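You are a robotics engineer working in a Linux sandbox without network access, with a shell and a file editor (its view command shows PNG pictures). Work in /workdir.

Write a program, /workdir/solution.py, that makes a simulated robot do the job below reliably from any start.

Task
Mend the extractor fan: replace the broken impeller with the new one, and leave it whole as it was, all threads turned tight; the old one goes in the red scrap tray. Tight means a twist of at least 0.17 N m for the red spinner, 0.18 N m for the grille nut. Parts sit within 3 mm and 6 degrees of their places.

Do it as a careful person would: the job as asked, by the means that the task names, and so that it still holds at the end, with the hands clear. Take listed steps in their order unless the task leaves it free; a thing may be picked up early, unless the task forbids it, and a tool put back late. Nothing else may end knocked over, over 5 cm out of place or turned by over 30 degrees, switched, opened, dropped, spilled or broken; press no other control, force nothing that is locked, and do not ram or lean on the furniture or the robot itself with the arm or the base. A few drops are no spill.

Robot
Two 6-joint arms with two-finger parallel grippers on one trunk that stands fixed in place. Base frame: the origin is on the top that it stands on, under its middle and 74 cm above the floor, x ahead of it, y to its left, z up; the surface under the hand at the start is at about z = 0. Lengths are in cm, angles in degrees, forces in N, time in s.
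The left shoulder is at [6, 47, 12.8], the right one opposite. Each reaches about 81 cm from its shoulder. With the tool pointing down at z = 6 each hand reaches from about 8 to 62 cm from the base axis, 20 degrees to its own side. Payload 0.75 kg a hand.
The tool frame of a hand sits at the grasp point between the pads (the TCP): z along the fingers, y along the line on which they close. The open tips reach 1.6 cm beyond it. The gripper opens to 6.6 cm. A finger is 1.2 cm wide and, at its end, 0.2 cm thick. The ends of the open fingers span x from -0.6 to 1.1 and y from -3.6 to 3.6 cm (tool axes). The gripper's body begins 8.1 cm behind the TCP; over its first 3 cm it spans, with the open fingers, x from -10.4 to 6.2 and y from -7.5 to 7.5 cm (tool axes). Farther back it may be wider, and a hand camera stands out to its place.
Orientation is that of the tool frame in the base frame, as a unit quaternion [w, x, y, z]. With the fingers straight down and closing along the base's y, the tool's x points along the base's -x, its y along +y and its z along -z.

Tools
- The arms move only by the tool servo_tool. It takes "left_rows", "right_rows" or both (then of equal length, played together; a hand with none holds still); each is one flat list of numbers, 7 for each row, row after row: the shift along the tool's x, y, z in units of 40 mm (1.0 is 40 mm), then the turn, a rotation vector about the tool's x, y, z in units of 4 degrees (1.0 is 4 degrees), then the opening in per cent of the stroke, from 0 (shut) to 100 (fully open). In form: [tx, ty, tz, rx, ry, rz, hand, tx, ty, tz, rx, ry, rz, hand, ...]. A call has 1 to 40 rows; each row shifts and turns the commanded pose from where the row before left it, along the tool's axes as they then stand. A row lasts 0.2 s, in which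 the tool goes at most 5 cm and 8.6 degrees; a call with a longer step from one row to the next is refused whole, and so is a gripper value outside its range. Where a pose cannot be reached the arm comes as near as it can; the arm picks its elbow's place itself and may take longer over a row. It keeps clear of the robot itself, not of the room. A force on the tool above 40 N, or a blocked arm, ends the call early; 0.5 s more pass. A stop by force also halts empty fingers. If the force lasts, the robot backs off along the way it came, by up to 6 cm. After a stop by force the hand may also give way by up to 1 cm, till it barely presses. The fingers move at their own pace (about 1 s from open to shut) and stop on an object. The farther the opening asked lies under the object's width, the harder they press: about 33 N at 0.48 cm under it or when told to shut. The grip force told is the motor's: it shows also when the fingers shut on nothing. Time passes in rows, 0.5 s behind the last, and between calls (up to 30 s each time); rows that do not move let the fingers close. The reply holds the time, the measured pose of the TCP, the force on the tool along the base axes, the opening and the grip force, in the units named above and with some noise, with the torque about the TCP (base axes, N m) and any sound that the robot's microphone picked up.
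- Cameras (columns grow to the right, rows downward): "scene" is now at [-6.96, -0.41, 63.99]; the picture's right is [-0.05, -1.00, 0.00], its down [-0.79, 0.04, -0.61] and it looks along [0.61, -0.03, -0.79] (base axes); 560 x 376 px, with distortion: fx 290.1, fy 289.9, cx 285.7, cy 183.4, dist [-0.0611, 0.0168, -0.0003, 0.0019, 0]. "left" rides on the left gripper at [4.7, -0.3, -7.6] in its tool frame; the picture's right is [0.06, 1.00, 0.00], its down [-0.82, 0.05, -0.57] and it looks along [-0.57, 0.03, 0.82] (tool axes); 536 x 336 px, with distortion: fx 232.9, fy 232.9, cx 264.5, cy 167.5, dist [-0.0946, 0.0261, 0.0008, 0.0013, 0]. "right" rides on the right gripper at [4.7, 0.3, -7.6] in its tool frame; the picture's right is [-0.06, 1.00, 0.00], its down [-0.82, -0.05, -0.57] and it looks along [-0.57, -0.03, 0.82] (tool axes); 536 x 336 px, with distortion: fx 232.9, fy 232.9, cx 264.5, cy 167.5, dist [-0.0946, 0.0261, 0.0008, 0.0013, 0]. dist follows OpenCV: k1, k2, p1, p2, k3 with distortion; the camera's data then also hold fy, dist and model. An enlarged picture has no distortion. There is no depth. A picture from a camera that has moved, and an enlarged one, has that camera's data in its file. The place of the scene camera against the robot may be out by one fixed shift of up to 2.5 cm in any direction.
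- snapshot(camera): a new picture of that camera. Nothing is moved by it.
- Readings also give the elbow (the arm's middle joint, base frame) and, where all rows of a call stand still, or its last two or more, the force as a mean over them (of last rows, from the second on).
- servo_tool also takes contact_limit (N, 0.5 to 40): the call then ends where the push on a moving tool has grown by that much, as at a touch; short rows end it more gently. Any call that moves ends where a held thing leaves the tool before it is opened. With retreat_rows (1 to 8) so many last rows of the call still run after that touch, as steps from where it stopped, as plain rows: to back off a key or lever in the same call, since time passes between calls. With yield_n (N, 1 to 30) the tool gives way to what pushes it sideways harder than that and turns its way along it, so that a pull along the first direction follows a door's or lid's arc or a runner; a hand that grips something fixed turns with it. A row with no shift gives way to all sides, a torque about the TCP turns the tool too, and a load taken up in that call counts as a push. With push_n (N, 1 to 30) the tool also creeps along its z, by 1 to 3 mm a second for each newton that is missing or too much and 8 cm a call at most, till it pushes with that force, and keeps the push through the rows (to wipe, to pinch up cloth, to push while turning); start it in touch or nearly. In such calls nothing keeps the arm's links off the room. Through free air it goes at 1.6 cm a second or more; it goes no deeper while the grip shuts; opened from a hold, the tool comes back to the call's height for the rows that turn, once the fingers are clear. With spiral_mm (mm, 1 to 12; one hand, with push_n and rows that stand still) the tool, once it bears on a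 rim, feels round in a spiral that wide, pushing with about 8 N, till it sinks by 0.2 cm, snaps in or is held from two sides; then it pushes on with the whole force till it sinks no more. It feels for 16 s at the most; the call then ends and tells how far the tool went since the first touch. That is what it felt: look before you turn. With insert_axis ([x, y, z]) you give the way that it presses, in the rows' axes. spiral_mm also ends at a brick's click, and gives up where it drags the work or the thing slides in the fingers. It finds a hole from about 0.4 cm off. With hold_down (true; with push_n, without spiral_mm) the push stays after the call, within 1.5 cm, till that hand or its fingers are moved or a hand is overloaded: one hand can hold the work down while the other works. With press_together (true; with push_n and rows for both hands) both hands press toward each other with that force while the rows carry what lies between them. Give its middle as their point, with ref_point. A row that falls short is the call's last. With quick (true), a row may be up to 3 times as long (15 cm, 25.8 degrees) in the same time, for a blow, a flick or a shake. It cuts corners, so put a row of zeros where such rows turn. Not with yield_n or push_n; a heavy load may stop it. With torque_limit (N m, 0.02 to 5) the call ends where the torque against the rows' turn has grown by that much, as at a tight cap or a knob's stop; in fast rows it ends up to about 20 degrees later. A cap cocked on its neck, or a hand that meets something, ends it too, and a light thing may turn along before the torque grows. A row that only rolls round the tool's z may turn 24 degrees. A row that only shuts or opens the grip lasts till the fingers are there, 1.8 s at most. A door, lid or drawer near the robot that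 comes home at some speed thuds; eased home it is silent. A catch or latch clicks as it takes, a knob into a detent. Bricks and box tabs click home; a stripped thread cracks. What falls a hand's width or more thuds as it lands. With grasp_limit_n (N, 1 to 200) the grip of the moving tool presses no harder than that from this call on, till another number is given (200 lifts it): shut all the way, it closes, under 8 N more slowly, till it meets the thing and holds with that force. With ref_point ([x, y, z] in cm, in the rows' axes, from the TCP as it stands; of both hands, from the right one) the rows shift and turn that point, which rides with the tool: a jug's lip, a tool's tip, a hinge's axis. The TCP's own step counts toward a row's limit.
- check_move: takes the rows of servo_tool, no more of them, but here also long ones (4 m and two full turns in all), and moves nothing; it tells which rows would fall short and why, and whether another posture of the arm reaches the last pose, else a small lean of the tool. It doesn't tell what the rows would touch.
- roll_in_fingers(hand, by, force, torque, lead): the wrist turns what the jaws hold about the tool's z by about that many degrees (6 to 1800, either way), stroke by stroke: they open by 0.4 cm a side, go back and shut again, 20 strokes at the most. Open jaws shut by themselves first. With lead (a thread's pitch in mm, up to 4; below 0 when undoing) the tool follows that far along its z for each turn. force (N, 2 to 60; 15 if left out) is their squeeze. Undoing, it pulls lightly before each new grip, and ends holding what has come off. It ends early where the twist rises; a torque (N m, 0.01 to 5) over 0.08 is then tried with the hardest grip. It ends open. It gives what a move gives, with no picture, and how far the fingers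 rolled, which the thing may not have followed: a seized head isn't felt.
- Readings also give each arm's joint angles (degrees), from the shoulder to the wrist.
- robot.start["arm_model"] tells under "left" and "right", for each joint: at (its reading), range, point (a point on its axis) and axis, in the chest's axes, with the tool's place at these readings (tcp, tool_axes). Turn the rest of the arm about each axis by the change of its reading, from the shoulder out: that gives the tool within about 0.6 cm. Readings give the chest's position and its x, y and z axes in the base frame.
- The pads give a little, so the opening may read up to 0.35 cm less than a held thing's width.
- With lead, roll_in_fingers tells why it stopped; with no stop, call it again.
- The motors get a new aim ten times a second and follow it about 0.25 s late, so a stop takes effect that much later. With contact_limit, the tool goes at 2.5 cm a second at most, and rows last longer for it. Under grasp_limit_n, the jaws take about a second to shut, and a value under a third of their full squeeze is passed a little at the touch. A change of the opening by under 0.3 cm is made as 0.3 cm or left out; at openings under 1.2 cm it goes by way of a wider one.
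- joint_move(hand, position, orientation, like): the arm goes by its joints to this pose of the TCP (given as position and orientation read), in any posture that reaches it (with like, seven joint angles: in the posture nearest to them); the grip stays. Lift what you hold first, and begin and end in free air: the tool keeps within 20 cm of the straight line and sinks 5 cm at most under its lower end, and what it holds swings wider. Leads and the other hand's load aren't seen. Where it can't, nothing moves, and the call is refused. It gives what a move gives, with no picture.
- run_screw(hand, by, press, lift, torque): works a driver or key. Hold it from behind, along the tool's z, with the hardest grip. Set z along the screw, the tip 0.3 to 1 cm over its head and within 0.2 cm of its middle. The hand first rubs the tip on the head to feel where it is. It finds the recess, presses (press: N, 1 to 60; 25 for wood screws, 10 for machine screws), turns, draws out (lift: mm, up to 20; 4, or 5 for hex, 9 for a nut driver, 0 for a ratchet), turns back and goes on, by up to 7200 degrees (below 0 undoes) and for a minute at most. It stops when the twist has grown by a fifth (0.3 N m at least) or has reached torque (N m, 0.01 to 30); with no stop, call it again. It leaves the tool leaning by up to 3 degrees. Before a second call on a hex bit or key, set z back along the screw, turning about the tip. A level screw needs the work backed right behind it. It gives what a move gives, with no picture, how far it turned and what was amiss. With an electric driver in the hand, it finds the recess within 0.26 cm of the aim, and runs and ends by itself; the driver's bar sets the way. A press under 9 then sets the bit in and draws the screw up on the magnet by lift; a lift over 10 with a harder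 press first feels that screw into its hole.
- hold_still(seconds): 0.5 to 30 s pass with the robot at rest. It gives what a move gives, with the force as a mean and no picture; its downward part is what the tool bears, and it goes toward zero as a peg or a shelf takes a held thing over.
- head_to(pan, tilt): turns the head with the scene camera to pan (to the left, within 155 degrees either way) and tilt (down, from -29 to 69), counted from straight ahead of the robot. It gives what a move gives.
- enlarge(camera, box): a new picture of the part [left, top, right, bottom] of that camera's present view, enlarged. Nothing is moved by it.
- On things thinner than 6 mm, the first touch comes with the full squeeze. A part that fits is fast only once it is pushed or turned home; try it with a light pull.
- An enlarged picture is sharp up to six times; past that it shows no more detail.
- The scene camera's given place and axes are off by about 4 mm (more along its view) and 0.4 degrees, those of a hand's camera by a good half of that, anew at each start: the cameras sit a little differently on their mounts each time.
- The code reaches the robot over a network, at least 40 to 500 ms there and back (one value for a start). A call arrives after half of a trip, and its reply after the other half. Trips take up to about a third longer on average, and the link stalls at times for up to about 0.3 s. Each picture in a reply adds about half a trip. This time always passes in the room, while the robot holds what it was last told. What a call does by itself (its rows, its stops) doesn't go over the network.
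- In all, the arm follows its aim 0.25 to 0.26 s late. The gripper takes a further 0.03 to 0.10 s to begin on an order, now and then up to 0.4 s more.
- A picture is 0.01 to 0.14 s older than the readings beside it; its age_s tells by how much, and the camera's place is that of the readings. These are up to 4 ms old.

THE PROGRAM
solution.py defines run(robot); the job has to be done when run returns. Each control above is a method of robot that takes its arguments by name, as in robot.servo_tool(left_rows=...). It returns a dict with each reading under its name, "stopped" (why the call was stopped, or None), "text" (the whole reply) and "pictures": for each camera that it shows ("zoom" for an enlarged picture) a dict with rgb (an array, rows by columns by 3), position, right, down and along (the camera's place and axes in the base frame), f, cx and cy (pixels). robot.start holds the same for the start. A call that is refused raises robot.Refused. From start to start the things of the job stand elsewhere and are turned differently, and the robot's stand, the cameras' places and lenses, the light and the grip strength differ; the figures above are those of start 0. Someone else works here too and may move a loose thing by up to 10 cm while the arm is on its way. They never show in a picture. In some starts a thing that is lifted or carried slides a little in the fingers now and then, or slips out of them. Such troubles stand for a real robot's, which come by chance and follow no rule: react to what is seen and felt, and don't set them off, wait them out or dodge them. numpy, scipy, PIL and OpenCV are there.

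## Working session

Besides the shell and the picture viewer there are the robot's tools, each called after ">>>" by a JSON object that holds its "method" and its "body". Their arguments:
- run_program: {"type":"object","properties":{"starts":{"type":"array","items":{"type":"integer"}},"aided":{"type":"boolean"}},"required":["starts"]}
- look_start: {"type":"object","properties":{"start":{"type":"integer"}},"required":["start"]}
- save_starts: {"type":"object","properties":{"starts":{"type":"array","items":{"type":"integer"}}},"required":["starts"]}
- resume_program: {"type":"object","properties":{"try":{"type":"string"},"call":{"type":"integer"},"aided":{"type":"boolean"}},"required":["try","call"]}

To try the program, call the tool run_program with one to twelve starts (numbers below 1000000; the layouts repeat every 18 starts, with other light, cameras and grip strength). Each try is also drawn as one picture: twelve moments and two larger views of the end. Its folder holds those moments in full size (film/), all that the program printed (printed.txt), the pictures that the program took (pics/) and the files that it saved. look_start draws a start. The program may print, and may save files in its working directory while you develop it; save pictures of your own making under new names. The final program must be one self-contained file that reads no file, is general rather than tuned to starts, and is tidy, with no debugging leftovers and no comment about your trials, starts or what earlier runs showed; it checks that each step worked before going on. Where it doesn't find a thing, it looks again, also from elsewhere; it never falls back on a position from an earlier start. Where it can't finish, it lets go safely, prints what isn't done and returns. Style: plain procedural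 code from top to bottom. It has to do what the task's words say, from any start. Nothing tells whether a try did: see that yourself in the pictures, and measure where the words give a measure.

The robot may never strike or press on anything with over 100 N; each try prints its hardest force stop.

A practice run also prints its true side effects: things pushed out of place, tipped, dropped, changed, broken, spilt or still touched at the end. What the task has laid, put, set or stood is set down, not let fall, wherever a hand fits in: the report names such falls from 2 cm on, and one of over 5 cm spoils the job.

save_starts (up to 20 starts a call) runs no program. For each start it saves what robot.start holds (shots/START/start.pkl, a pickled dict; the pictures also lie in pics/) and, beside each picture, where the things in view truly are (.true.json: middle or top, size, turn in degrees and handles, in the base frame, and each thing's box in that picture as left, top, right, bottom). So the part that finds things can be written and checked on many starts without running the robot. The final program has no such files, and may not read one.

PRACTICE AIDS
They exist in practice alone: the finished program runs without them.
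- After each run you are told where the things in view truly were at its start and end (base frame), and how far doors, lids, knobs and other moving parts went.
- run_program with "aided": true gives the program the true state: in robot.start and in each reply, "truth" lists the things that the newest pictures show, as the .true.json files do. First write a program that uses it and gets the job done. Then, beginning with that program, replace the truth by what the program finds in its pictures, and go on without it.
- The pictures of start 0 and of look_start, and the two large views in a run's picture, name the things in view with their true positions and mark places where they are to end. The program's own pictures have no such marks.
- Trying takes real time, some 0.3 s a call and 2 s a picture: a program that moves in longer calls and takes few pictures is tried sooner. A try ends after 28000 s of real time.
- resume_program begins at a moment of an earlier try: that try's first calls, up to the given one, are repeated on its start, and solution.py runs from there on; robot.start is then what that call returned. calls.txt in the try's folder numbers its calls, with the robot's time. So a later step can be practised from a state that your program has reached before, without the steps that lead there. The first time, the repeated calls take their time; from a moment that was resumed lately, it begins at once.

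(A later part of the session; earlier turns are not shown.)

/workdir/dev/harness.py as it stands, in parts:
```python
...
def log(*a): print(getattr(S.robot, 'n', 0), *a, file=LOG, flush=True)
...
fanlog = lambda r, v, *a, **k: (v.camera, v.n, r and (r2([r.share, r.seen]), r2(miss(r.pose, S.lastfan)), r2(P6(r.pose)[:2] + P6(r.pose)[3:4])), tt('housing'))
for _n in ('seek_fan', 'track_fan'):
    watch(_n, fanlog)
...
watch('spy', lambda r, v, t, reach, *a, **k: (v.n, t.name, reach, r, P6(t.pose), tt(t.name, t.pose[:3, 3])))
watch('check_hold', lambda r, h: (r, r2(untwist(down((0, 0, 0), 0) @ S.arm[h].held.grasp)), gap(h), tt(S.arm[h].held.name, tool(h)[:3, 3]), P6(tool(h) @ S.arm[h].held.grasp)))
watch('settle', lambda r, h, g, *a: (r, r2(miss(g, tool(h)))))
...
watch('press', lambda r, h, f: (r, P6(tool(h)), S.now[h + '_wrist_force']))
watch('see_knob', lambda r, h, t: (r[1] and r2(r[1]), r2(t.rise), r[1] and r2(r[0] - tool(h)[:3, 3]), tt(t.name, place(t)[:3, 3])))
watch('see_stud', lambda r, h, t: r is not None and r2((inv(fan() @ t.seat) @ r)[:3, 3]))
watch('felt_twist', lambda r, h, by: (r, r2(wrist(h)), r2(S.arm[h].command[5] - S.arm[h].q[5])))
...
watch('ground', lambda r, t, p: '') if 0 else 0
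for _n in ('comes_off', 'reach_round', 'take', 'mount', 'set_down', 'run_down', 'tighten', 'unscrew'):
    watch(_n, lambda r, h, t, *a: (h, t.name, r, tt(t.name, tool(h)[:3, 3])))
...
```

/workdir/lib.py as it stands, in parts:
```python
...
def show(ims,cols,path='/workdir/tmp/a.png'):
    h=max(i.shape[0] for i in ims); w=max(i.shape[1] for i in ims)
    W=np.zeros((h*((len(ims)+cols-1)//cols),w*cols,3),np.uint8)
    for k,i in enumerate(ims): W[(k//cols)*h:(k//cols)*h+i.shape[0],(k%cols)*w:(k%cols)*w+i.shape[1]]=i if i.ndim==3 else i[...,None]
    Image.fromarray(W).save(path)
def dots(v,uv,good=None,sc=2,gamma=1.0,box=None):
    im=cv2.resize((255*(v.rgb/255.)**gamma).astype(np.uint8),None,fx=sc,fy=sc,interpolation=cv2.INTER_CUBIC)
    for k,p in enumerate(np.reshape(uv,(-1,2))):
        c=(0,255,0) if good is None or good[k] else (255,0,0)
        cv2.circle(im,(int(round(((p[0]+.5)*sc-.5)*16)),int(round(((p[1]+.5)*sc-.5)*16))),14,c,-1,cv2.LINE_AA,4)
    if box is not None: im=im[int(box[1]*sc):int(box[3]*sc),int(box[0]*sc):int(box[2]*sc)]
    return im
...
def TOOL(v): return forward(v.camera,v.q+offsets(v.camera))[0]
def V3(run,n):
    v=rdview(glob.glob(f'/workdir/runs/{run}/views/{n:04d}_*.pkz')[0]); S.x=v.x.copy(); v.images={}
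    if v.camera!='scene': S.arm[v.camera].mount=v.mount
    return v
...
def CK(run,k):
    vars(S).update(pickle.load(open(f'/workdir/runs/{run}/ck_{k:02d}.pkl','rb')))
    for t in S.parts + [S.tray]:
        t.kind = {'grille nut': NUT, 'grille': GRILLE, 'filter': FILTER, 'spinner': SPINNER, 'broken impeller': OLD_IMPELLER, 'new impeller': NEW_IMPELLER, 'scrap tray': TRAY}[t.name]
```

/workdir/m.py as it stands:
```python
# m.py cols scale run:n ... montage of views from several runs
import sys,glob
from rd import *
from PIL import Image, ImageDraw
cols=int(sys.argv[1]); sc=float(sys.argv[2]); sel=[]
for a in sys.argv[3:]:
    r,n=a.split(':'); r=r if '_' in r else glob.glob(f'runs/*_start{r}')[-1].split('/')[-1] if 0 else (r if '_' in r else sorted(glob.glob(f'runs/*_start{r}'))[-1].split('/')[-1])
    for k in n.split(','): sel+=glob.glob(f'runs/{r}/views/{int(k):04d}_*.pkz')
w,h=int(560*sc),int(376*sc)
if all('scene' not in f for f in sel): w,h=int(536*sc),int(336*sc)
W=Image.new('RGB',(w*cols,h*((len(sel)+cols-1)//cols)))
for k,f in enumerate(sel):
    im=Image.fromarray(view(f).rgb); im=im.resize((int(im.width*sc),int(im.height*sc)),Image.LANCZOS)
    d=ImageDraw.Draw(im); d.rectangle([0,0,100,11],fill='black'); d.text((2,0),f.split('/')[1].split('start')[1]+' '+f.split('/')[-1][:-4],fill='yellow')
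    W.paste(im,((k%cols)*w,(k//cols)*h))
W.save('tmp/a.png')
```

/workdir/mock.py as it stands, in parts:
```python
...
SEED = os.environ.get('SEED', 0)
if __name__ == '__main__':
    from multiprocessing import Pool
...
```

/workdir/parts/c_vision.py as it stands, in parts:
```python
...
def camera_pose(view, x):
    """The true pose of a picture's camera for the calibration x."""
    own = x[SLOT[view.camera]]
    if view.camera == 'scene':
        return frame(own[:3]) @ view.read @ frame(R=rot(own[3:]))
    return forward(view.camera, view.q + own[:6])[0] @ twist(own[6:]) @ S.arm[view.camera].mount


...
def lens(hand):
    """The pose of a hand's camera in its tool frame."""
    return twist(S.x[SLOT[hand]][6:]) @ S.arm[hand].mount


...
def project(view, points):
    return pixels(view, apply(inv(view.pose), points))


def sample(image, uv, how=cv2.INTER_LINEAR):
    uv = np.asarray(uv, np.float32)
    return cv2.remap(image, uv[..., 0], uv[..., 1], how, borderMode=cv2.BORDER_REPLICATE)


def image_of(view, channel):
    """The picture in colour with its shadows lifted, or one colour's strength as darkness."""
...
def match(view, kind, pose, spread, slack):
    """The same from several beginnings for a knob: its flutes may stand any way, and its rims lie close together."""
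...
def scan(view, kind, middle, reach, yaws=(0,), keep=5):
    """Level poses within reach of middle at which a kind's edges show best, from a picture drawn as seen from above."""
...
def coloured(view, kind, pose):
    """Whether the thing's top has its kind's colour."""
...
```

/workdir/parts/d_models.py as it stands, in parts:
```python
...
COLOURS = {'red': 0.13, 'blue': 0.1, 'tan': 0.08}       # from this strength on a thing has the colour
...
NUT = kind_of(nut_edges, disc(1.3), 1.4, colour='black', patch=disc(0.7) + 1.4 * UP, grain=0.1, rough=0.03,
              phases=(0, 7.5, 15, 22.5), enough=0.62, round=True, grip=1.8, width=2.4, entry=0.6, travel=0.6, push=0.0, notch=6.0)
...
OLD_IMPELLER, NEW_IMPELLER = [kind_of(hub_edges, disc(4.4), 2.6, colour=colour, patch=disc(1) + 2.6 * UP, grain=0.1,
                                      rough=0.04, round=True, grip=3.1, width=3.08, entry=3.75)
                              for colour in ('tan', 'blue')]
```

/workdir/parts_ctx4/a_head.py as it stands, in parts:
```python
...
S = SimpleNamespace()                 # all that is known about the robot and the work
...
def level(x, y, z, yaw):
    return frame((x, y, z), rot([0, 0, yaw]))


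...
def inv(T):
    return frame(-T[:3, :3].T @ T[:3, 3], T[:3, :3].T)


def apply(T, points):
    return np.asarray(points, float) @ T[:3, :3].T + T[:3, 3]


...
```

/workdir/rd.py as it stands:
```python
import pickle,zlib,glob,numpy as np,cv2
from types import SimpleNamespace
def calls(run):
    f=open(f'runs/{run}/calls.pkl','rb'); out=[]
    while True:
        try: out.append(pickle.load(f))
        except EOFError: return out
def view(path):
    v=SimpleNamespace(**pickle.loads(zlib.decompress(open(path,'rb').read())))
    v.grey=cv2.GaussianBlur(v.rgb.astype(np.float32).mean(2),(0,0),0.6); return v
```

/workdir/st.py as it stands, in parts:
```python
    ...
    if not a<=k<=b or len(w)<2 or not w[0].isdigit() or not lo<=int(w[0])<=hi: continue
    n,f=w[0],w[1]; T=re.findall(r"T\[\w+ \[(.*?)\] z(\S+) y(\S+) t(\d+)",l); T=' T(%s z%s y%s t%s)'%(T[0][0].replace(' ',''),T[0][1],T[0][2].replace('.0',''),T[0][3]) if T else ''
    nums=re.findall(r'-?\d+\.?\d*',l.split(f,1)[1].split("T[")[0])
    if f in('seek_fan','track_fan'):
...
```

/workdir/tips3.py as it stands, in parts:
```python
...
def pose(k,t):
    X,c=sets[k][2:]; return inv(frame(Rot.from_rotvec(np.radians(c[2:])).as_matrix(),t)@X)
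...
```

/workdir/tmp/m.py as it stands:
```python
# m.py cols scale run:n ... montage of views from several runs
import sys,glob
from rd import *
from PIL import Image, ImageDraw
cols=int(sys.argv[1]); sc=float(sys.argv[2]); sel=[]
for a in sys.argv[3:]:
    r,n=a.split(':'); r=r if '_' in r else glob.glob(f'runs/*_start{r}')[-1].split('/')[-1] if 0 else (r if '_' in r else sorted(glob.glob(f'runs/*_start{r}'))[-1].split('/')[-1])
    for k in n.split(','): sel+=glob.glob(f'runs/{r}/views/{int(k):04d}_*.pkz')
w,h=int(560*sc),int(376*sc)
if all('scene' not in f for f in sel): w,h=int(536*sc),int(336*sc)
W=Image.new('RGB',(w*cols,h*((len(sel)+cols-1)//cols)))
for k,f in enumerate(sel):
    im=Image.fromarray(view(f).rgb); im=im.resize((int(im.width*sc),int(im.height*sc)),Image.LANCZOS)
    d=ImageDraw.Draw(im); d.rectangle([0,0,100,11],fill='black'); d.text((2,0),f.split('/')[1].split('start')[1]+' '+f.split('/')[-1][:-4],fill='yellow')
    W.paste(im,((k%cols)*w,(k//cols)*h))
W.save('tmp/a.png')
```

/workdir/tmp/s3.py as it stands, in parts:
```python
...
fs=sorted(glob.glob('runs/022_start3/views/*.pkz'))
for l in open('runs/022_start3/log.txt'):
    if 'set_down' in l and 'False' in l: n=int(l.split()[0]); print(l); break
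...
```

View /workdir/tmp/a.png

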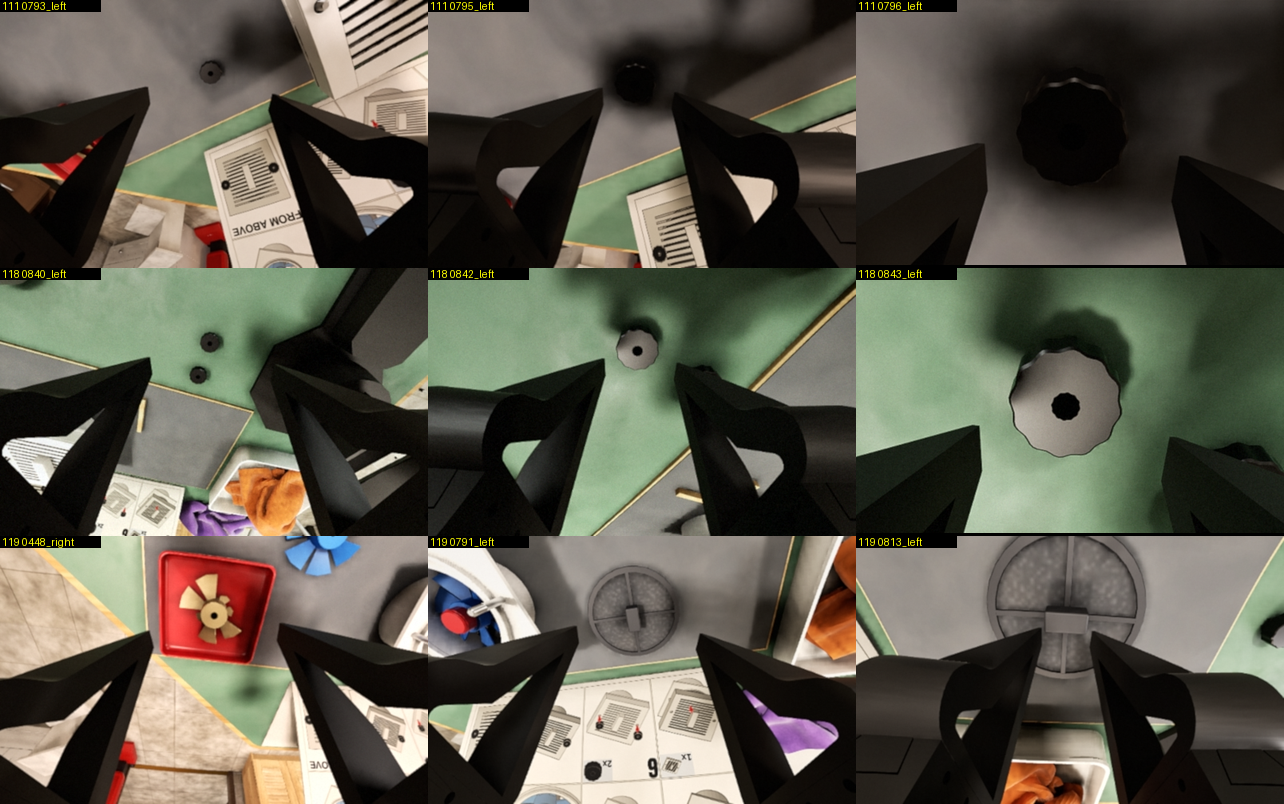

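```bash
cd /workdir && cat > tmp/v1.py <<'EOF'
from lib import *
ims=[]
for run,n,kind,mid,reach in (('023_start111',796,NUT,(30.73,-0.5,0.7),1.5),('023_start118',843,NUT,(4.34,27.6,0),1.5),('023_start119',448,OLD_IMPELLER,(33.9,-23,1.07),2.5),('023_start119',450,OLD_IMPELLER,(33.9,-23,1.07),2.5)):
    CK(run,5); v=V3(run,n); v.pose=camera_pose(v,S.x)
    gs=scan(v,kind,np.array(mid),reach)
    fits=[match(v,kind,g,(1,1,.2,1,1,6),3*kind.grain) for g in gs]
    for g,f in zip(gs,fits): print(run,n,g[:3,3],f.pose[:3,3],round(f.share,2),round(f.seen,2),coloured(v,kind,f.pose), [round(float(-np.median(sample(image_of(v,c)[...,0],project(v,apply(f.pose,kind.patch))[None]))/300),2) for c in COLOURS])
    f=max(fits,key=lambda f:f.share); c=f.uv.mean(0); sc=2 if kind is NUT else 8; h=200/sc
    ims.append(dots(v,f.uv,f.good,sc,0.6,(c[0]-h,c[1]-h,c[0]+h,c[1]+h)))
show(ims,4)
EOF
python3 tmp/v1.py
```

```text
023_start111 796 [30.63 -0.5   0.7 ] [31.07 -0.76 -0.22] 0.43 1.0 True [0.05, -0.06, 0.06]
023_start111 796 [29.73  0.1   0.7 ] [29.87  0.05  0.72] 0.08 1.0 True [0.03, -0.07, 0.07]
023_start111 796 [29.83  0.5   0.7 ] [29.73  0.56  0.46] 0.05 0.98 True [0.05, -0.08, 0.08]
023_start111 796 [29.13 -2.1   0.7 ] [29.22 -2.65  0.71] 0.08 0.73 True [0.03, -0.05, 0.05]
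023_start111 796 [29.13  0.8   0.7 ] [28.74  0.68  0.4 ] 0.12 0.64 True [0.04, -0.07, 0.07]
023_start118 843 [ 4.24 27.4   0.  ] [ 4.31 27.33 -0.33] 0.58 1.0 True [0.02, -0.05, 0.05]
023_start118 843 [ 4.34 28.2   0.  ] [ 4.18 28.21 -0.16] 0.31 1.0 True [0.02, -0.05, 0.05]
023_start118 843 [ 4.44 26.4   0.  ] [ 4.32 26.12 -0.28] 0.13 1.0 True [-0.04, -0.02, 0.02]
023_start118 843 [ 4.74 29.    0.  ] [ 4.74 29.02  0.23] 0.15 1.0 True [-0.07, -0.02, 0.02]
023_start118 843 [ 4.14 29.1   0.  ] [ 4.03 29.05 -0.05] 0.14 0.96 True [-0.07, -0.03, 0.03]
023_start119 448 [ 33.7  -23.1    1.07] [ 33.68 -23.12   1.24] 0.68 1.0 True [0.07, -0.18, 0.16]
023_start119 448 [ 35.7  -23.3    1.07] [ 35.75 -23.23   1.09] 0.38 1.0 True [0.14, -0.27, 0.17]
023_start119 448 [ 35.5  -22.2    1.07] [ 35.42 -22.2    1.07] 0.26 1.0 True [0.11, -0.24, 0.17]
023_start119 448 [ 32.3  -21.5    1.07] [ 32.56 -21.46   1.16] 0.22 1.0 True [0.31, -0.41, 0.14]
023_start119 448 [ 33.9  -21.1    1.07] [ 34.01 -21.25   1.03] 0.3 1.0 True [0.11, -0.24, 0.16]
023_start119 450 [ 33.7  -23.1    1.07] [ 33.65 -23.08   1.13] 0.69 1.0 True [0.04, -0.11, 0.11]
023_start119 450 [ 31.9  -24.2    1.07] [ 31.87 -24.12   1.13] 0.23 1.0 True [0.05, -0.14, 0.13]
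023_start119 450 [ 32.8  -21.3    1.07] [ 32.99 -21.35   1.04] 0.26 1.0 True [0.08, -0.19, 0.12]
023_start119 450 [ 35.1  -21.8    1.07] [ 35.08 -21.82   1.09] 0.23 1.0 True [0.06, -0.14, 0.12]
023_start119 450 [ 34.2  -21.1    1.07] [ 34.16 -21.27   1.05] 0.24 1.0 True [0.08, -0.17, 0.13]
```

View /workdir/tmp/a.png

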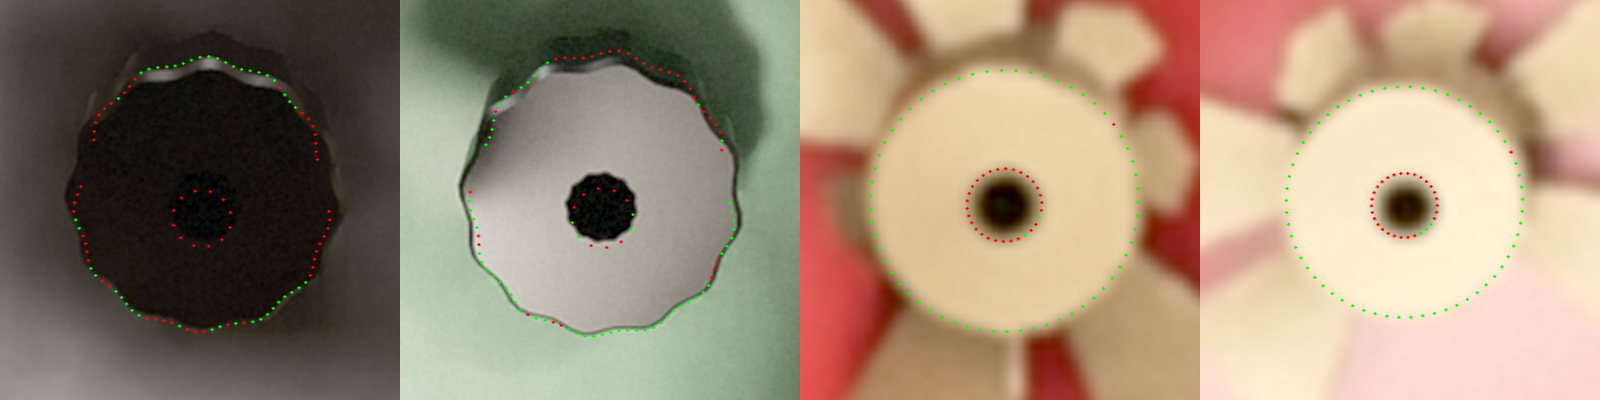

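```bash
cd /workdir && cat > stats.py <<'EOF'
# stats.py runprefix : failure counts and accuracy by step
import sys,re,glob,collections
import numpy as np
C=collections.defaultdict(list)
for d in sorted(glob.glob(f'runs/{sys.argv[1]}_start*')):
    s=d.split('start')[1]; k=-1; seen=set()
    for l in open(d+'/log.txt'):
        l=l.replace('np.','').replace('float64',''); w=l.split()
        if len(w)<2: continue
        if '=====' in l: k=int(w[2]); continue
        f=w[1]; bad=None
        if f=='spy' and 'False' in l: bad='spy%s'%re.findall(r"', ([\d.]+),",l)[0]
        elif f in('check_hold','reach_round','take','mount','set_down','run_down','tighten','unscrew','comes_off','shut') and 'False' in l: bad=f
        elif f in('see_knob','seek_fan','track_fan') and 'None' in l: bad=f+('S' if 'scene' in l else '')
        elif f in ('DROPPED','LETGO'): bad=f
        elif f=='sink' and k>=6 and 0: pass
        if bad: C[(k,bad)].append((s,int(w[0])))
for (k,b),v in sorted(C.items()):
    by=collections.defaultdict(list)
    for s,n in v: by[s].append(n)
    print(k,b,' '.join(f'{s}:{n[0]}'+(f'x{len(n)}' if len(n)>1 else '') for s,n in by.items()))
EOF
python3 stats.py 023 | cut -c1-220
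```

```text
0 LETGO 112:71x3
0 reach_round 112:38x15
0 see_knob 123:122x4
0 take 123:125x4
0 unscrew 123:122x4
1 check_hold 111:265 116:262
5 LETGO 119:483
5 reach_round 114:410
5 spy1.5 114:410
5 spy14 113:398 114:403x5 116:435 118:407x6 119:432x6 123:482 125:420
5 spy17 119:459x9
5 spy2.5 114:403x4 118:407x5 119:448x5
5 take 114:410
6 reach_round 118:458 125:475
6 seek_fanS 124:447
6 spy1.5 118:458
6 spy2.5 118:460
6 take 118:458 125:475
7 reach_round 124:476
7 spy1.5 124:476
7 spy14 124:478
7 spy2.5 124:478x2
7 take 124:476
8 LETGO 119:877x3
8 reach_round 119:793x24 125:697
8 spy1.5 119:793 125:697
8 spy2.5 119:797 125:701
8 take 119:793x24 125:697
9 DROPPED 121:698
10 LETGO 111:831x3 118:878x3
10 reach_round 111:796x24 118:843x24
10 shut 114:1006
10 spy1.5 111:796x24 118:843x24
10 take 111:796x24 118:843x24
11 shut 123:1314
12 LETGO 123:1433
```

```bash
cd /workdir && for s in 113 114 116 117 121 123 124 125; do echo -n "$s: "; python3 st.py 023_start$s 6 11 | grep -o "=====...\|hover([^)]*)\|sink([^)]*)\|TW([^)]*)\|MOUNT[-FAIL]*" | tr '\n' ' ' | sed 's/===== /\n   /g; s/ gap[0-9.]*//g; s/hover/h/g; s/sink/s/g; s/idle/i/g; s/0\././g'; echo; done | cut -c1-330
```

```text
113: 
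   6  s(1.16 d-.06,-.05 F11.0) h(.07,-.07,.14) MOUNT 
   7  h(.0,-.01,.0) s(.3 d.0,-.08 F12.3) MOUNT TW(.2 i.1) TW(.35 i.1) 
   8  h(.0,.11,.04) s(.32 d-.03,.07 F7.5) MOUNT 
   9  h(-.03,-.09,.05) s(.27 d-.09,.13 F3.7) MOUNT 
   10 h(-.0,-.03,-.07) s(.86 d-.01,.04 F.6) h(-.03,-.0,-.11) s(.86 d-.12,.08 F3.2) h(.02,-.0,.04) s(.81 d.16,-.12 F2.3) h(.0,.03,-.0) s(.25 d.03,-.07 F2.0) MOUNT s(.86 d-.16,-.24 F-.3) TW(.07 i.05) TW(.19 i.05) TW(.31 i.05) 
   11 h(-.02,-.08,-.07) s(.24 d-.03,.04 F9.8) MOUNT s(.85 d.03,-.15 F6.2) TW(.09 i.06) TW(.22 i.06) TW(.29 i.06) 
114: 
   6  s(1.21 d-.07,.07 F14.4) h(.0,.01,.03) MOUNT 
   7  h(-.01,.0,-.09) s(.22 d-.01,-.01 F1.3) MOUNT TW(.26 i.11) TW(.31 i.11) 
   8  h(.02,-.02,-.0) s(.25 d-.04,.05 F4.9) MOUNT 
   9  h(-.03,-.01,.1) s(.23 d-.02,.11 F4.1) MOUNT 
   10 h(-.01,-.03,-.09) MOUNT s(.91 d-.07,-.22 F8.3) TW(.05 i.07) TW(.19 i.07) TW(.23 i.07) TW(.3 i.07) 
   11 h(-.14,.0,.05) MOUNT s(.95 d-.07,-.18 F4.6) TW(.07 i.06) TW(.22 i.06) TW(.3 i.06) 
116: 
   6  s(1.21 d-.08,-.14 F11.4) h(.1,-.02,.12) s(.21 d-.04,.05 F6.0) MOUNT 
   7  h(.03,-.04,-.08) s(.27 d.05,-.08 F12.5) MOUNT TW(.3 i.08) 
   8  h(-.03,-.0,.02) s(.33 d-.08,.04 F3.3) MOUNT 
   9  h(.03,.05,-.19) s(.22 d-.12,.18 F3.8) MOUNT 
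   10 h(.02,.01,.02) s(.83 d-.1,.19 F12.3) h(.02,-.0,.09) s(.86 d.11,-.14 F-1.8) h(.01,-.01,.06) s(.84 d-.04,.09 F1.7) h(.02,-.03,-.07) s(.23 d.01,-.06 F8.2) MOUNT s(.88 d.02,-.06 F5.8) TW(.02 i.06) TW(.11 i.06) TW(.26 i.06) TW(.35 i.06) 
   11 h(-.01,-.04,-.09) s(.25 d.13,-.08 F8.4) MOUNT s(.89 d-.2,-.32 F5.9) TW(.05 i.06) TW(.18 i.06) TW(.24 i.06) TW(.33 i.06) 
117: 
   6  h(-.01,-.01,-.06) MOUNT 
   7  h(.01,.02,.03) s(.27 d-.04,.04 F6.3) MOUNT TW(.26 i.11) TW(.34 i.11) 
   8  h(.01,-.01,.24) s(.29 d-.02,.08 F6.2) MOUNT 
   9  h(-.0,.13,.09) s(.22 d-.08,.09 F4.8) MOUNT 
   10 h(-.0,.03,-.03) s(.82 d-.07,.14 F14.0) h(.01,.01,.0) s(.22 d-.01,-.08 F7.0) MOUNT s(.99 d.0,-.13 F4.5) TW(.06 i.07) TW(.2 i.07) TW(.29 i.07) 
   11 h(.05,.03,-.1) s(.85 d.05,.04 F-1.9) h(.05,-.05,-.08) s(.29 d-.06,.09 F3.1) MOUNT s(.94 d-.11,-.24 F6.5) TW(.06 i.07) TW(.18 i.07) TW(.27 i.07) TW(.29 i.07) TW(.32 i.07) 
121: 
   6  h(-.02,-.02,.42) MOUNT 
   7  h(.02,-.02,.04) s(.97 d-.03,.15 F12.9) h(-.01,.0,-.03) s(.3 d.05,-.03 F8.2) MOUNT TW(.21 i.09) TW(.31 i.09) 
   8  h(-.01,.0,.06) s(.46 d.0,.07 F12.3) MOUNT 
   9  h(.03,.0,-.07) s(.35 d-.02,.18 F11.1) MOUNT 
   10 h(.0,.01,-.01) MOUNT s(.86 d-.15,-.25 F9.4) TW(.01 i.08) TW(.14 i.08) TW(.23 i.08) TW(.29 i.08) 
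   11 h(.02,.02,.07) MOUNT s(.88 d-.13,-.13 F7.0) TW(.06 i.04) TW(.14 i.04) TW(.23 i.04) TW(.27 i.04) TW(.3 i.04) 
123: 
   6  h(.01,.06,.05) MOUNT 
   7  h(-.03,.08,.06) MOUNT TW(.34 i.1) 
   8  h(.02,-.01,-.0) MOUNT 
   9  h(-.0,-.02,.02) MOUNT 
   10 h(.07,-.02,-.08) s(.22 d.1,.08 F7.6) MOUNT s(.79 d-.05,-.16 F6.7) TW(.03 i.07) TW(.13 i.07) TW(.24 i.07) TW(.32 i.07) 
   11 h(.02,-.01,-.07) s(.82 d.01,-.1 F-1.0) h(.01,-.0,.02) s(.83 d.02,-.15 F-.7) h(.08,-.04,.03) s(.82 d-.02,.12 F1.5) h(.1,-.02,-.07) s(.22 d-.02,-.06 F11.5) MOUNT s(.8 d-.03,-.19 F7.2) TW(.03 i.08) TW(.13 i.08) TW(.24 i.08) TW(.29 i.08) 
124: 
   6  s(.34 d.0,-.09 F-.3) h(-.04,.12,.0) MOUNT 
   7  h(.01,.0,.05) MOUNT TW(.3 i.1) 
   8  h(-.02,.01,.01) MOUNT 
   9  h(.03,.04,-.03) MOUNT 
   10 h(.03,.01,.21) s(.75 d-.0,.03 F-.7) h(-.0,-.03,-.09) MOUNT s(.9 d-.02,-.1 F4.8) TW(.1 i.06) TW(.27 i.06) TW(.29 i.06) 
   11 h(-.0,.03,-.09) MOUNT s(.88 d-.17,-.18 F5.4) TW(.02 i.07) TW(.13 i.07) TW(.26 i.07) TW(.31 i.07) 
125: 
   6  s(1.21 d-.02,-.01 F11.2) s(.53 d.02,-.01 F-.7) h(-.12,-.01,.04) MOUNT 
   7  h(.01,.02,-.08) s(.21 d.04,.03 F8.8) MOUNT TW(.24 i.08) TW(.32 i.08) 
   8  h(.02,.01,.07) MOUNT 
   9  h(-.02,.0,.08) MOUNT 
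   10 h(-.02,-.01,-.04) MOUNT s(.78 d-.06,-.21 F6.0) TW(.07 i.06) TW(.22 i.06) TW(.27 i.06) TW(.29 i.06) 
   11 h(.0,.01,.04) MOUNT s(.8 d-.1,-.15 F5.0) TW(.06 i.07) TW(.14 i.07) TW(.28 i.07) TW(.31 i.07) 
```

```bash
cd /workdir && grep -n DROPPED runs/023_start121/log.txt | cut -c1-200; sed -n '693,698p' runs/023_start121/mycalls.txt | cut -c1-200; python3 st.py 023_start121 9 9 | cut -c1-600; python3 st.py 023_start123 0 0 | cut -c1-400 | head -12;  python3 st.py 023_start118 8 9 | cut -c1-500; python3 m.py 3 0.8 121:700 123:122 111:265 116:262 114:410 114:403
```

```text
397:698 DROPPED grille [2.51, 15.1, 17.04, -0.0, 0.11] 0.0 T[gril [2.9, 14.5] z0.0 y91.0 t0]
693 servo_tool 1276.1 {'left_rows': 6, 'contact_limit': 10} [1.54, 13.26, 5.5] [-0.7, -1.4, 2.4] [0.09, -0.01, 0.0] 3.09   follow
694 servo_tool 1278.2 {'left_rows': 6, 'contact_limit': 10} [1.54, 13.23, 4.89] [0.4, -1.6, 2.4] [0.05, 0.0, -0.03] 3.09   follow
695 servo_tool 1279.8 {'left_rows': 4, 'contact_limit': 10} [1.51, 13.28, 4.48] [0.2, -1.2, 3.0] [0.09, 0.0, -0.02] 3.09   follow
696 servo_tool 1281.7 {'left_rows': 5} [1.53, 13.33, 4.48] [0.2, 1.5, 0.3] [-0.2, -0.08, -0.01] 1.72   stay
697 servo_tool 1283.8 {'left_rows': 6} [1.6, 13.29, 5.95] [-0.3, 0.1, -5.3] [-0.1, 0.03, 0.06] 1.72   follow
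698 servo_tool 1286.2 {'left_rows': 6} [1.68, 13.49, 17.38] [0.2, -0.4, -0.5] [-0.03, -0.02, 0.02] 0.0 stopped in row 5 (left hand): the held thing left the tool; the commanded pose is now the measure

683 ===== 9 install grille
 687:spy(2.5,ok 2.44,14.92,0.0) 689:spy(1.5,ok 2.36,14.96,0.02) T(3.1,15.0 z0.0 y89 t0) 697:TAKE T(3.1,15.1 z1.4 y89 t0)
 698:STOP[pped in row 5 (left hand): the held thing left the tool; the commanded pose is] 698 DROPPED grille [2.51, 15.1, 17.04, -0.0, 0.11] 0.0 T[gril [2.9, 14.5] z0.0 y91.0 t0]
 704:spy(2.5,ok 2.24,14.3,0.0) 706:spy(1.5,ok 2.17,14.39,0.01) T(2.9,14.5 z0.0 y91 t0) 717:TAKE T(2.8,14.4 z1.4 y91 t0)
 722:hold(ok 0.07,0.02,-4.23,-0.29,-0.24 gap1.72) 729:hover(0.03,0.0,-0.07) 733:sink(0.35 d-0.02,0.18 F11.1) 736:MOUNT T(22.1,2.2 z7.2 y102 t1)


34 ===== 0 remove grille nut
 spot(9.75,26.5) 72:sink(0.82 d-0.07,-0.15 F8.2) 74:knob(-0.05/0.0) 83:knob(-0.02/0.03) 91:knob(0.06/0.05) 97:knob(0.18/0.14) 106:knob(0.21/0.22) 115:knob(0.35/0.31) 122:knob(NONE T(22.4,12.8 z10.0 y-109 t0)) 122:UNSCREW-FAIL T(22.4,12.8 z10.0 y-109 t0)
 125:TAKE-FAIL T(22.4,12.8 z10.0 y-109 t0)
 spot(9.75,26.5) 137:knob(NONE T(22.4,12.8 z10.0 y-109 t0)) 137:UNSCREW-FAIL T(22.4,12.8 z10.0 y-109 t0)
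 140:TAKE-FAIL T(22.4,12.8 z10.0 y-109 t0)
 spot(9.75,26.5) 151:knob(0.4/0.4) 158:knob(NONE T(22.4,12.8 z10.1 y-159 t0)) 158:UNSCREW-FAIL T(22.4,12.8 z10.1 y-159 t0)
 161:TAKE-FAIL T(22.4,12.8 z10.1 y-159 t0)
 spot(9.75,26.5) 172:sink(0.28 d0.03,-0.01 F1.7) 176:knob(0.52/0.48) 183:knob(NONE T(22.4,12.8 z10.2 y151 t0)) 183:UNSCREW-FAIL T(22.4,12.8 z10.2 y151 t0)
 186:TAKE-FAIL T(22.4,12.8 z10.2 y151 t0)
 spot(9.75,26.5) 199:knob(0.56/0.57) 208:TAKE T(22.7,12.9 z13.2 y101 t1)
 211:hold(ok 0.22,0.03,-1.89,0.37,-0.74 gap2.38) 217:sink(1.52 d-0.09,0.07 F4.6) 220:SET_DOWN T(9.5,26.8 z0.0 y-36 t0)

697 ===== 8 install filter
 701:spy(2.5,ok 34.44,24.46,0.7) 703:spy(1.5,ok 34.34,24.38,0.62) T(34.3,24.4 z0.7 y180 t0) 716:TAKE T(34.7,24.1 z2.3 y180 t1)
 721:hold(ok -0.06,-0.01,-2.43,-0.68,-1.23 gap1.28) 732:hover(0.01,0.01,-0.07) 735:sink(0.43 d0.08,0.05 F8.4) 738:MOUNT T(29.0,8.1 z7.2 y116 t0)
 
738 ===== 9 install grille
 742:spy(2.5,ok 3.68,15.07,0.0) 744:spy(1.5,ok 3.55,15.24,0.2) T(3.6,15.6 z0.0 y90 t0) 756:TAKE T(3.6,15.6 z1.4 y91 t0)
 761:hold(ok -0.23,-0.0,-4.2,-0.31,0.34 gap1.72) 775:hover(0.01,-0.08,-0.08) 779:sink(1.25 d-0.07,0.13 F10.6) 781:hold(ok -0.23,0.19,-4.15,2.33,0.5 gap1.76) 793:hover(-0.06,0.01,0.16) 795:sink(1.61 d0.07,-0.14 F-3.3) 797:hold(ok -0.24,0.17,-4.15,2.33,0.57 gap1.76) 801:hover(0.02,-0.0,0.04) 803:sink(1.61 d0.0,0.02 F11.9) 805:hold(ok -0.24,0.11,-4.13,1.4,0.61 gap1.74) 811:hover(0.01,0.0,-0.0) 818:MOUNT T(29.0,8.2 z7.2 y112 t0)
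```

View /workdir/tmp/a.png

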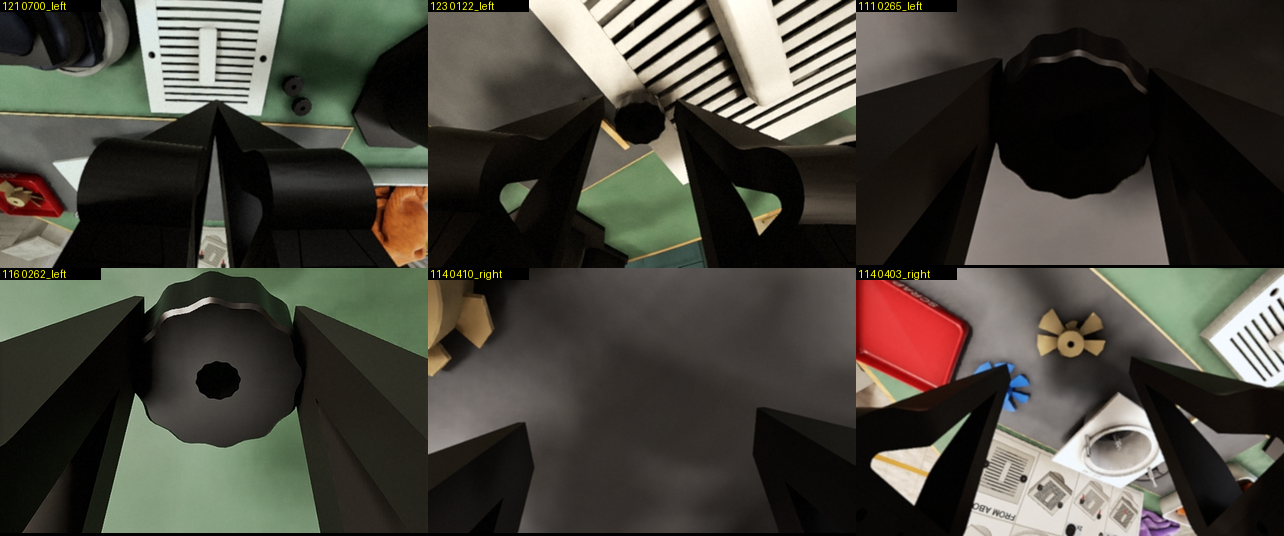

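```bash
cd /workdir && grep -h check_hold runs/023_*/log.txt runs/022_*/log.txt | sed 's/np.float64//g; s/np.//g' | python3 -c "
import sys,re,collections,numpy as np
D=collections.defaultdict(list)
for l in sys.stdin:
    n=[float(x) for x in re.findall(r'-?\d+\.?\d*',l.split('check_hold')[1].split('T[')[0])]
    k=re.findall(r'T\[(\w+)',l); k=(k[0] if k else 'new ')+str(round(n[6]*2)/2)
    D[k].append(n[:7])
np.set_printoptions(suppress=True,precision=2,linewidth=200)
for k,v in D.items():
    v=np.array(v); print(k,len(v),'med',np.median(v,0)[[0,1,2,3,4,6]],'min',v.min(0)[[0,1,2,3,4,6]],'max',v.max(0)[[0,1,2,3,4,6]])
"
cat > reg.py <<'EOF'
# regression cases from logs: list of (run, n, what, name, middle/grasp, reach)
from lib import *
import re
KIND={'grille nut': 'NUT', 'grille': 'GRILLE', 'filter': 'FILTER', 'spinner': 'SPINNER', 'broken impeller': 'OLD_IMPELLER', 'new impeller': 'NEW_IMPELLER', 'scrap tray': 'TRAY'}
def cases(prefix):
    out=[]
    for d in sorted(glob.glob(f'/workdir/runs/{prefix}_start*')):
        run=d.split('/')[-1]; name=None; prev=None
        for l in open(d+'/log.txt'):
            l=l.replace('np.float64','').replace('np.',''); w=l.split()
            if len(w)<2: continue
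            if '=====' in l: k=int(w[2]); name=' '.join(w[4:]); continue
            if not w[0].isdigit(): continue
            n=int(w[0]); T=re.findall(r"T\[\w+ \[(.*?)\] z(\S+) y(\S+) t(\d+)",l)
            T=[float(x) for x in T[0][0].split(',')]+[float(x) for x in T[0][1:]] if T else None
            if w[1]=='spy':
                nm=re.findall(r"'(.*?)'",l)[0]; nums=[float(x) for x in re.findall(r'-?\d+\.?\d*',l.split('spy')[1].split("T[")[0])]
                out.append(dict(run=run,n=n,what='spy',name=nm,reach=nums[1],ok='True' in l,pose=nums[2:6],T=T,k=k))
            elif w[1]=='see_knob':
                nums=[float(x) for x in re.findall(r'-?\d+\.?\d*',l.split('see_knob')[1].split("T[")[0])]
                out.append(dict(run=run,n=n,what='knob',name=name,ok='None' not in l,nums=nums,T=T,k=k))
            elif w[1]=='check_hold':
                out.append(dict(run=run,n=n,what='hold',name=name,ok='True' in l,T=T,k=k))
            elif w[1]=='see_stud': out.append(dict(run=run,n=n,what='stud',name=name,k=k))
    return out
_cur=[None]
def load(c):
    if _cur[0]!=c['run']: CK(c['run'],0); _cur[0]=c['run']
    v=V3(c['run'],c['n']); return v
if __name__=='__main__':
    import collections
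    C=cases('023'); print(collections.Counter((c['what'],c['name'],c.get('reach')) for c in C))
EOF
python3 reg.py
```

```text
gril2.5 66 med [ 0.04  0.03 -1.79 -0.03 -0.04  2.41] min [-0.21 -0.   -1.97 -0.61 -0.87  2.29] max [ 0.66  0.06 -1.63  0.52  0.77  2.49]
gril1.5 30 med [ 0.    0.03 -4.23 -0.04 -0.18  1.72] min [-0.24 -0.02 -4.43 -0.61 -0.63  1.71] max [ 0.25  0.11 -4.07  1.4   0.61  1.74]
filt1.5 28 med [-0.06  0.03 -2.33 -0.06 -1.38  1.28] min [-0.2  -0.02 -2.46 -0.73 -3.34  1.27] max [ 0.28  0.07 -1.98  1.13  1.44  1.29]
spin2.0 20 med [ 0.05  0.04 -1.9   0.    0.18  2.16] min [-0.12 -0.03 -2.06 -0.34 -0.18  2.13] max [ 0.3   0.06 -1.73  0.22  0.76  2.25]
brok3.0 43 med [ 0.06  0.01 -3.26  0.01  0.1   2.94] min [-0.16 -0.04 -3.42 -0.33 -0.56  2.86] max [ 0.33  0.08 -2.93  0.33  0.55  3.08]
new3.0 18 med [ 0.09  0.02 -3.22  0.07 -0.01  3.02] min [-0.09 -0.06 -3.61 -0.33 -0.19  2.9 ] max [ 0.27  0.06 -2.83  0.48  0.67  3.08]
spin2.5 10 med [-0.01  0.03 -1.96  0.11  0.11  2.28] min [-0.13 -0.01 -2.06 -0.7  -0.29  2.26] max [ 0.15  0.07 -1.64  0.31  0.33  2.29]
gril2.0 2 med [-0.23  0.18 -4.15  2.33  0.53  1.76] min [-0.24  0.17 -4.15  2.33  0.5   1.76] max [-0.23  0.19 -4.15  2.33  0.57  1.76]
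Counter({('knob', 'grille nut', None): 393, ('knob', 'spinner', None): 140, ('spy', 'grille nut', 1.5): 64, ('spy', 'grille nut', 2.5): 63, ('hold', 'grille nut', None): 50, ('spy', 'filter', 2.5): 35, ('spy', 'filter', 1.5): 35, ('spy', 'scrap tray', 14.0): 33, ('spy', 'broken impeller', 2.5): 33, ('stud', 'grille nut', None): 28, ('hold', 'grille', None): 25, ('hold', 'spinner', None): 24, ('hold', 'filter', None): 21, ('hold', 'broken impeller', None): 20, ('spy', 'new impeller', 2.5): 20, ('spy', 'new impeller', 1.5): 20, ('hold', 'new impeller', None): 18, ('spy', 'broken impeller', 14.0): 14, ('spy', 'spinner', 2.5): 13, ('stud', 'spinner', None): 13, ('spy', 'scrap tray', 2.5): 12, ('spy', 'spinner', 1.5): 12, ('spy', 'grille', 2.5): 11, ('spy', 'grille', 1.5): 11, ('spy', 'broken impeller', 1.5): 10, ('spy', 'broken impeller', 17.0): 10, ('spy', 'filter', 14.0): 2, ('spy', 'spinner', 14.0): 2, ('spy', 'new impeller', 14.0): 1, ('spy', 'grille nut', 17.0): 1})
```

```bash
cd /workdir && cat > tmp/kr.py <<'EOF'
import reg, sys, pickle, os
from reg import *
from multiprocessing import Pool
G=vars(sys.modules['lib'])
def prep():
    C=[c for c in cases('023') if c['name'] in('grille nut','spinner') and (c['what'] in('knob','hold') or c['what']=='spy' and c['reach']==1.5)]
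    out=[]; last={}
    for i,c in enumerate(C):
        if c['what']=='knob' and c['ok'] and i%5: continue
        if c['what']=='spy' and not c['ok']:
            last[c['run']]=last.get(c['run'],0)+1
            if last[c['run']]>3: continue
        v=load(c); kind=G[KIND[c['name']]]
        if c['what']=='hold': v.pose=lens(v.camera); mid=v.grasp
        elif c['what']=='spy':
            if c['T'] is None or np.hypot(c['T'][0]-c['pose'][0],c['T'][1]-c['pose'][1])>1.5: continue
            mid=level(*c['pose'][:2],c['T'][2],0)
        else:
            seats=[level(0,y,9.6,0) for y in(6.4,-6.4)] if kind is NUT else [level(0,0,5.5,0)]
            p=min([(FAN()@s)[:3,3] for s in seats],key=lambda p:np.linalg.norm(p-TOOL(v)[:3,3])); mid=level(*p[:2],c['T'][2] if c['T'] else p[2],0)
        v.truth=None; out.append((c,v,mid))
    pickle.dump(out,open('tmp/kr.pkl','wb'))
def one(i):
    c,v,mid=D[i]; v.images={}; kind=G[KIND[c['name']]]; old=kind.enough; kind.enough=0
    if c['what']=='hold': f=max([G['match'](v,kind,mid,(.5,.5,.15,.5,.5,4),s) for s in(.15,.4)],key=lambda f:f.share)
    else: f=G['search'](v,kind,mid[:3,3],1.2,spread=SPREAD[c['what']],keep=1)
    kind.enough=old
    if f is None: return (0,9,9,9,None)
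    return (f.share,*(inv(mid)@f.pose)[:3,3],f)
SPREAD={'spy':(1,1,.2,1,1,6),'knob':(1,1,.2,.1,.1,6)}
def ev(label,names=('grille nut','spinner'),worst=5):
    idx=[i for i,d in enumerate(D) if d[0]['name'] in names]
    with Pool(2) as p: R=dict(zip(idx,p.map(one,idx,8)))
    print(label)
    for nm in names:
        for what in('spy','knob','hold'):
            ii=[i for i in idx if D[i][0]['name']==nm and D[i][0]['what']==what]; r=np.array([R[i][:4] for i in ii])
            print('  ',nm[:7],what,len(ii),'share q',np.percentile(r[:,0],[0,5,20,50]),'dz q',np.percentile(r[:,3],[0,5,50,95,100]),' '.join('%s:%d'%(D[ii[j]][0]['run'][-3:],D[ii[j]][0]['n']) for j in np.argsort(r[:,0])[:worst]))
    return R
if not os.path.exists('tmp/kr.pkl'): prep()
D=pickle.load(open('tmp/kr.pkl','rb'))
def pics(R,ii,cols=5):
    ims=[]
    for i in ii:
        c,v,mid=D[i]; f=R[i][4]; m=f.uv.mean(0); s=np.ptp(f.uv,axis=0).max()*.7; sc=int(np.ceil(150/s))
        im=dots(v,f.uv,f.good,sc,0.55,(max(0,m[0]-s),max(0,m[1]-s),m[0]+s,m[1]+s)); im=cv2.resize(im,(300,300),interpolation=cv2.INTER_AREA)
        cv2.putText(im,'%s:%d %.2f dz%.2f'%(c['run'][-3:],c['n'],R[i][0],R[i][3]),(2,14),0,.5,(255,255,0)); ims.append(im)
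    show(ims,cols)
if __name__=='__main__':
    import time; t=time.time(); R=ev('now'); print(time.time()-t)
    pics(R,sorted([i for i in R if R[i][4]],key=lambda i:R[i][0])[:15])
EOF
OMP_NUM_THREADS=1 python3 tmp/kr.py
```

```text
now
   grille  spy 22 share q [0.43 0.44 0.56 0.92] dz q [-1.02 -0.93  0.04  0.18  0.19] 111:796 111:801 111:806 114:770 118:853
   grille  knob 79 share q [0.55 0.71 0.81 0.87] dz q [-0.13 -0.11 -0.    0.13  0.6 ] 123:122 123:137 123:183 123:158 123:316
   grille  hold 50 share q [0.4  0.79 0.83 0.86] dz q [-0.92 -0.09  0.    0.09  0.09] 116:262 111:265 123:1085 113:767 121:777
   spinner spy 11 share q [0.88 0.88 0.89 0.91] dz q [-0.01  0.02  0.09  0.19  0.2 ] 113:492 119:601 121:471 118:535 123:550
   spinner knob 33 share q [0.71 0.74 0.77 0.82] dz q [0.08 0.09 0.15 0.21 0.24] 123:425 121:351 117:349 117:308 124:342
   spinner hold 24 share q [0.88 0.89 0.91 0.95] dz q [-0.16 -0.13  0.02  0.13  0.15] 124:495 121:385 121:488 123:456 116:550
14.569262742996216
```

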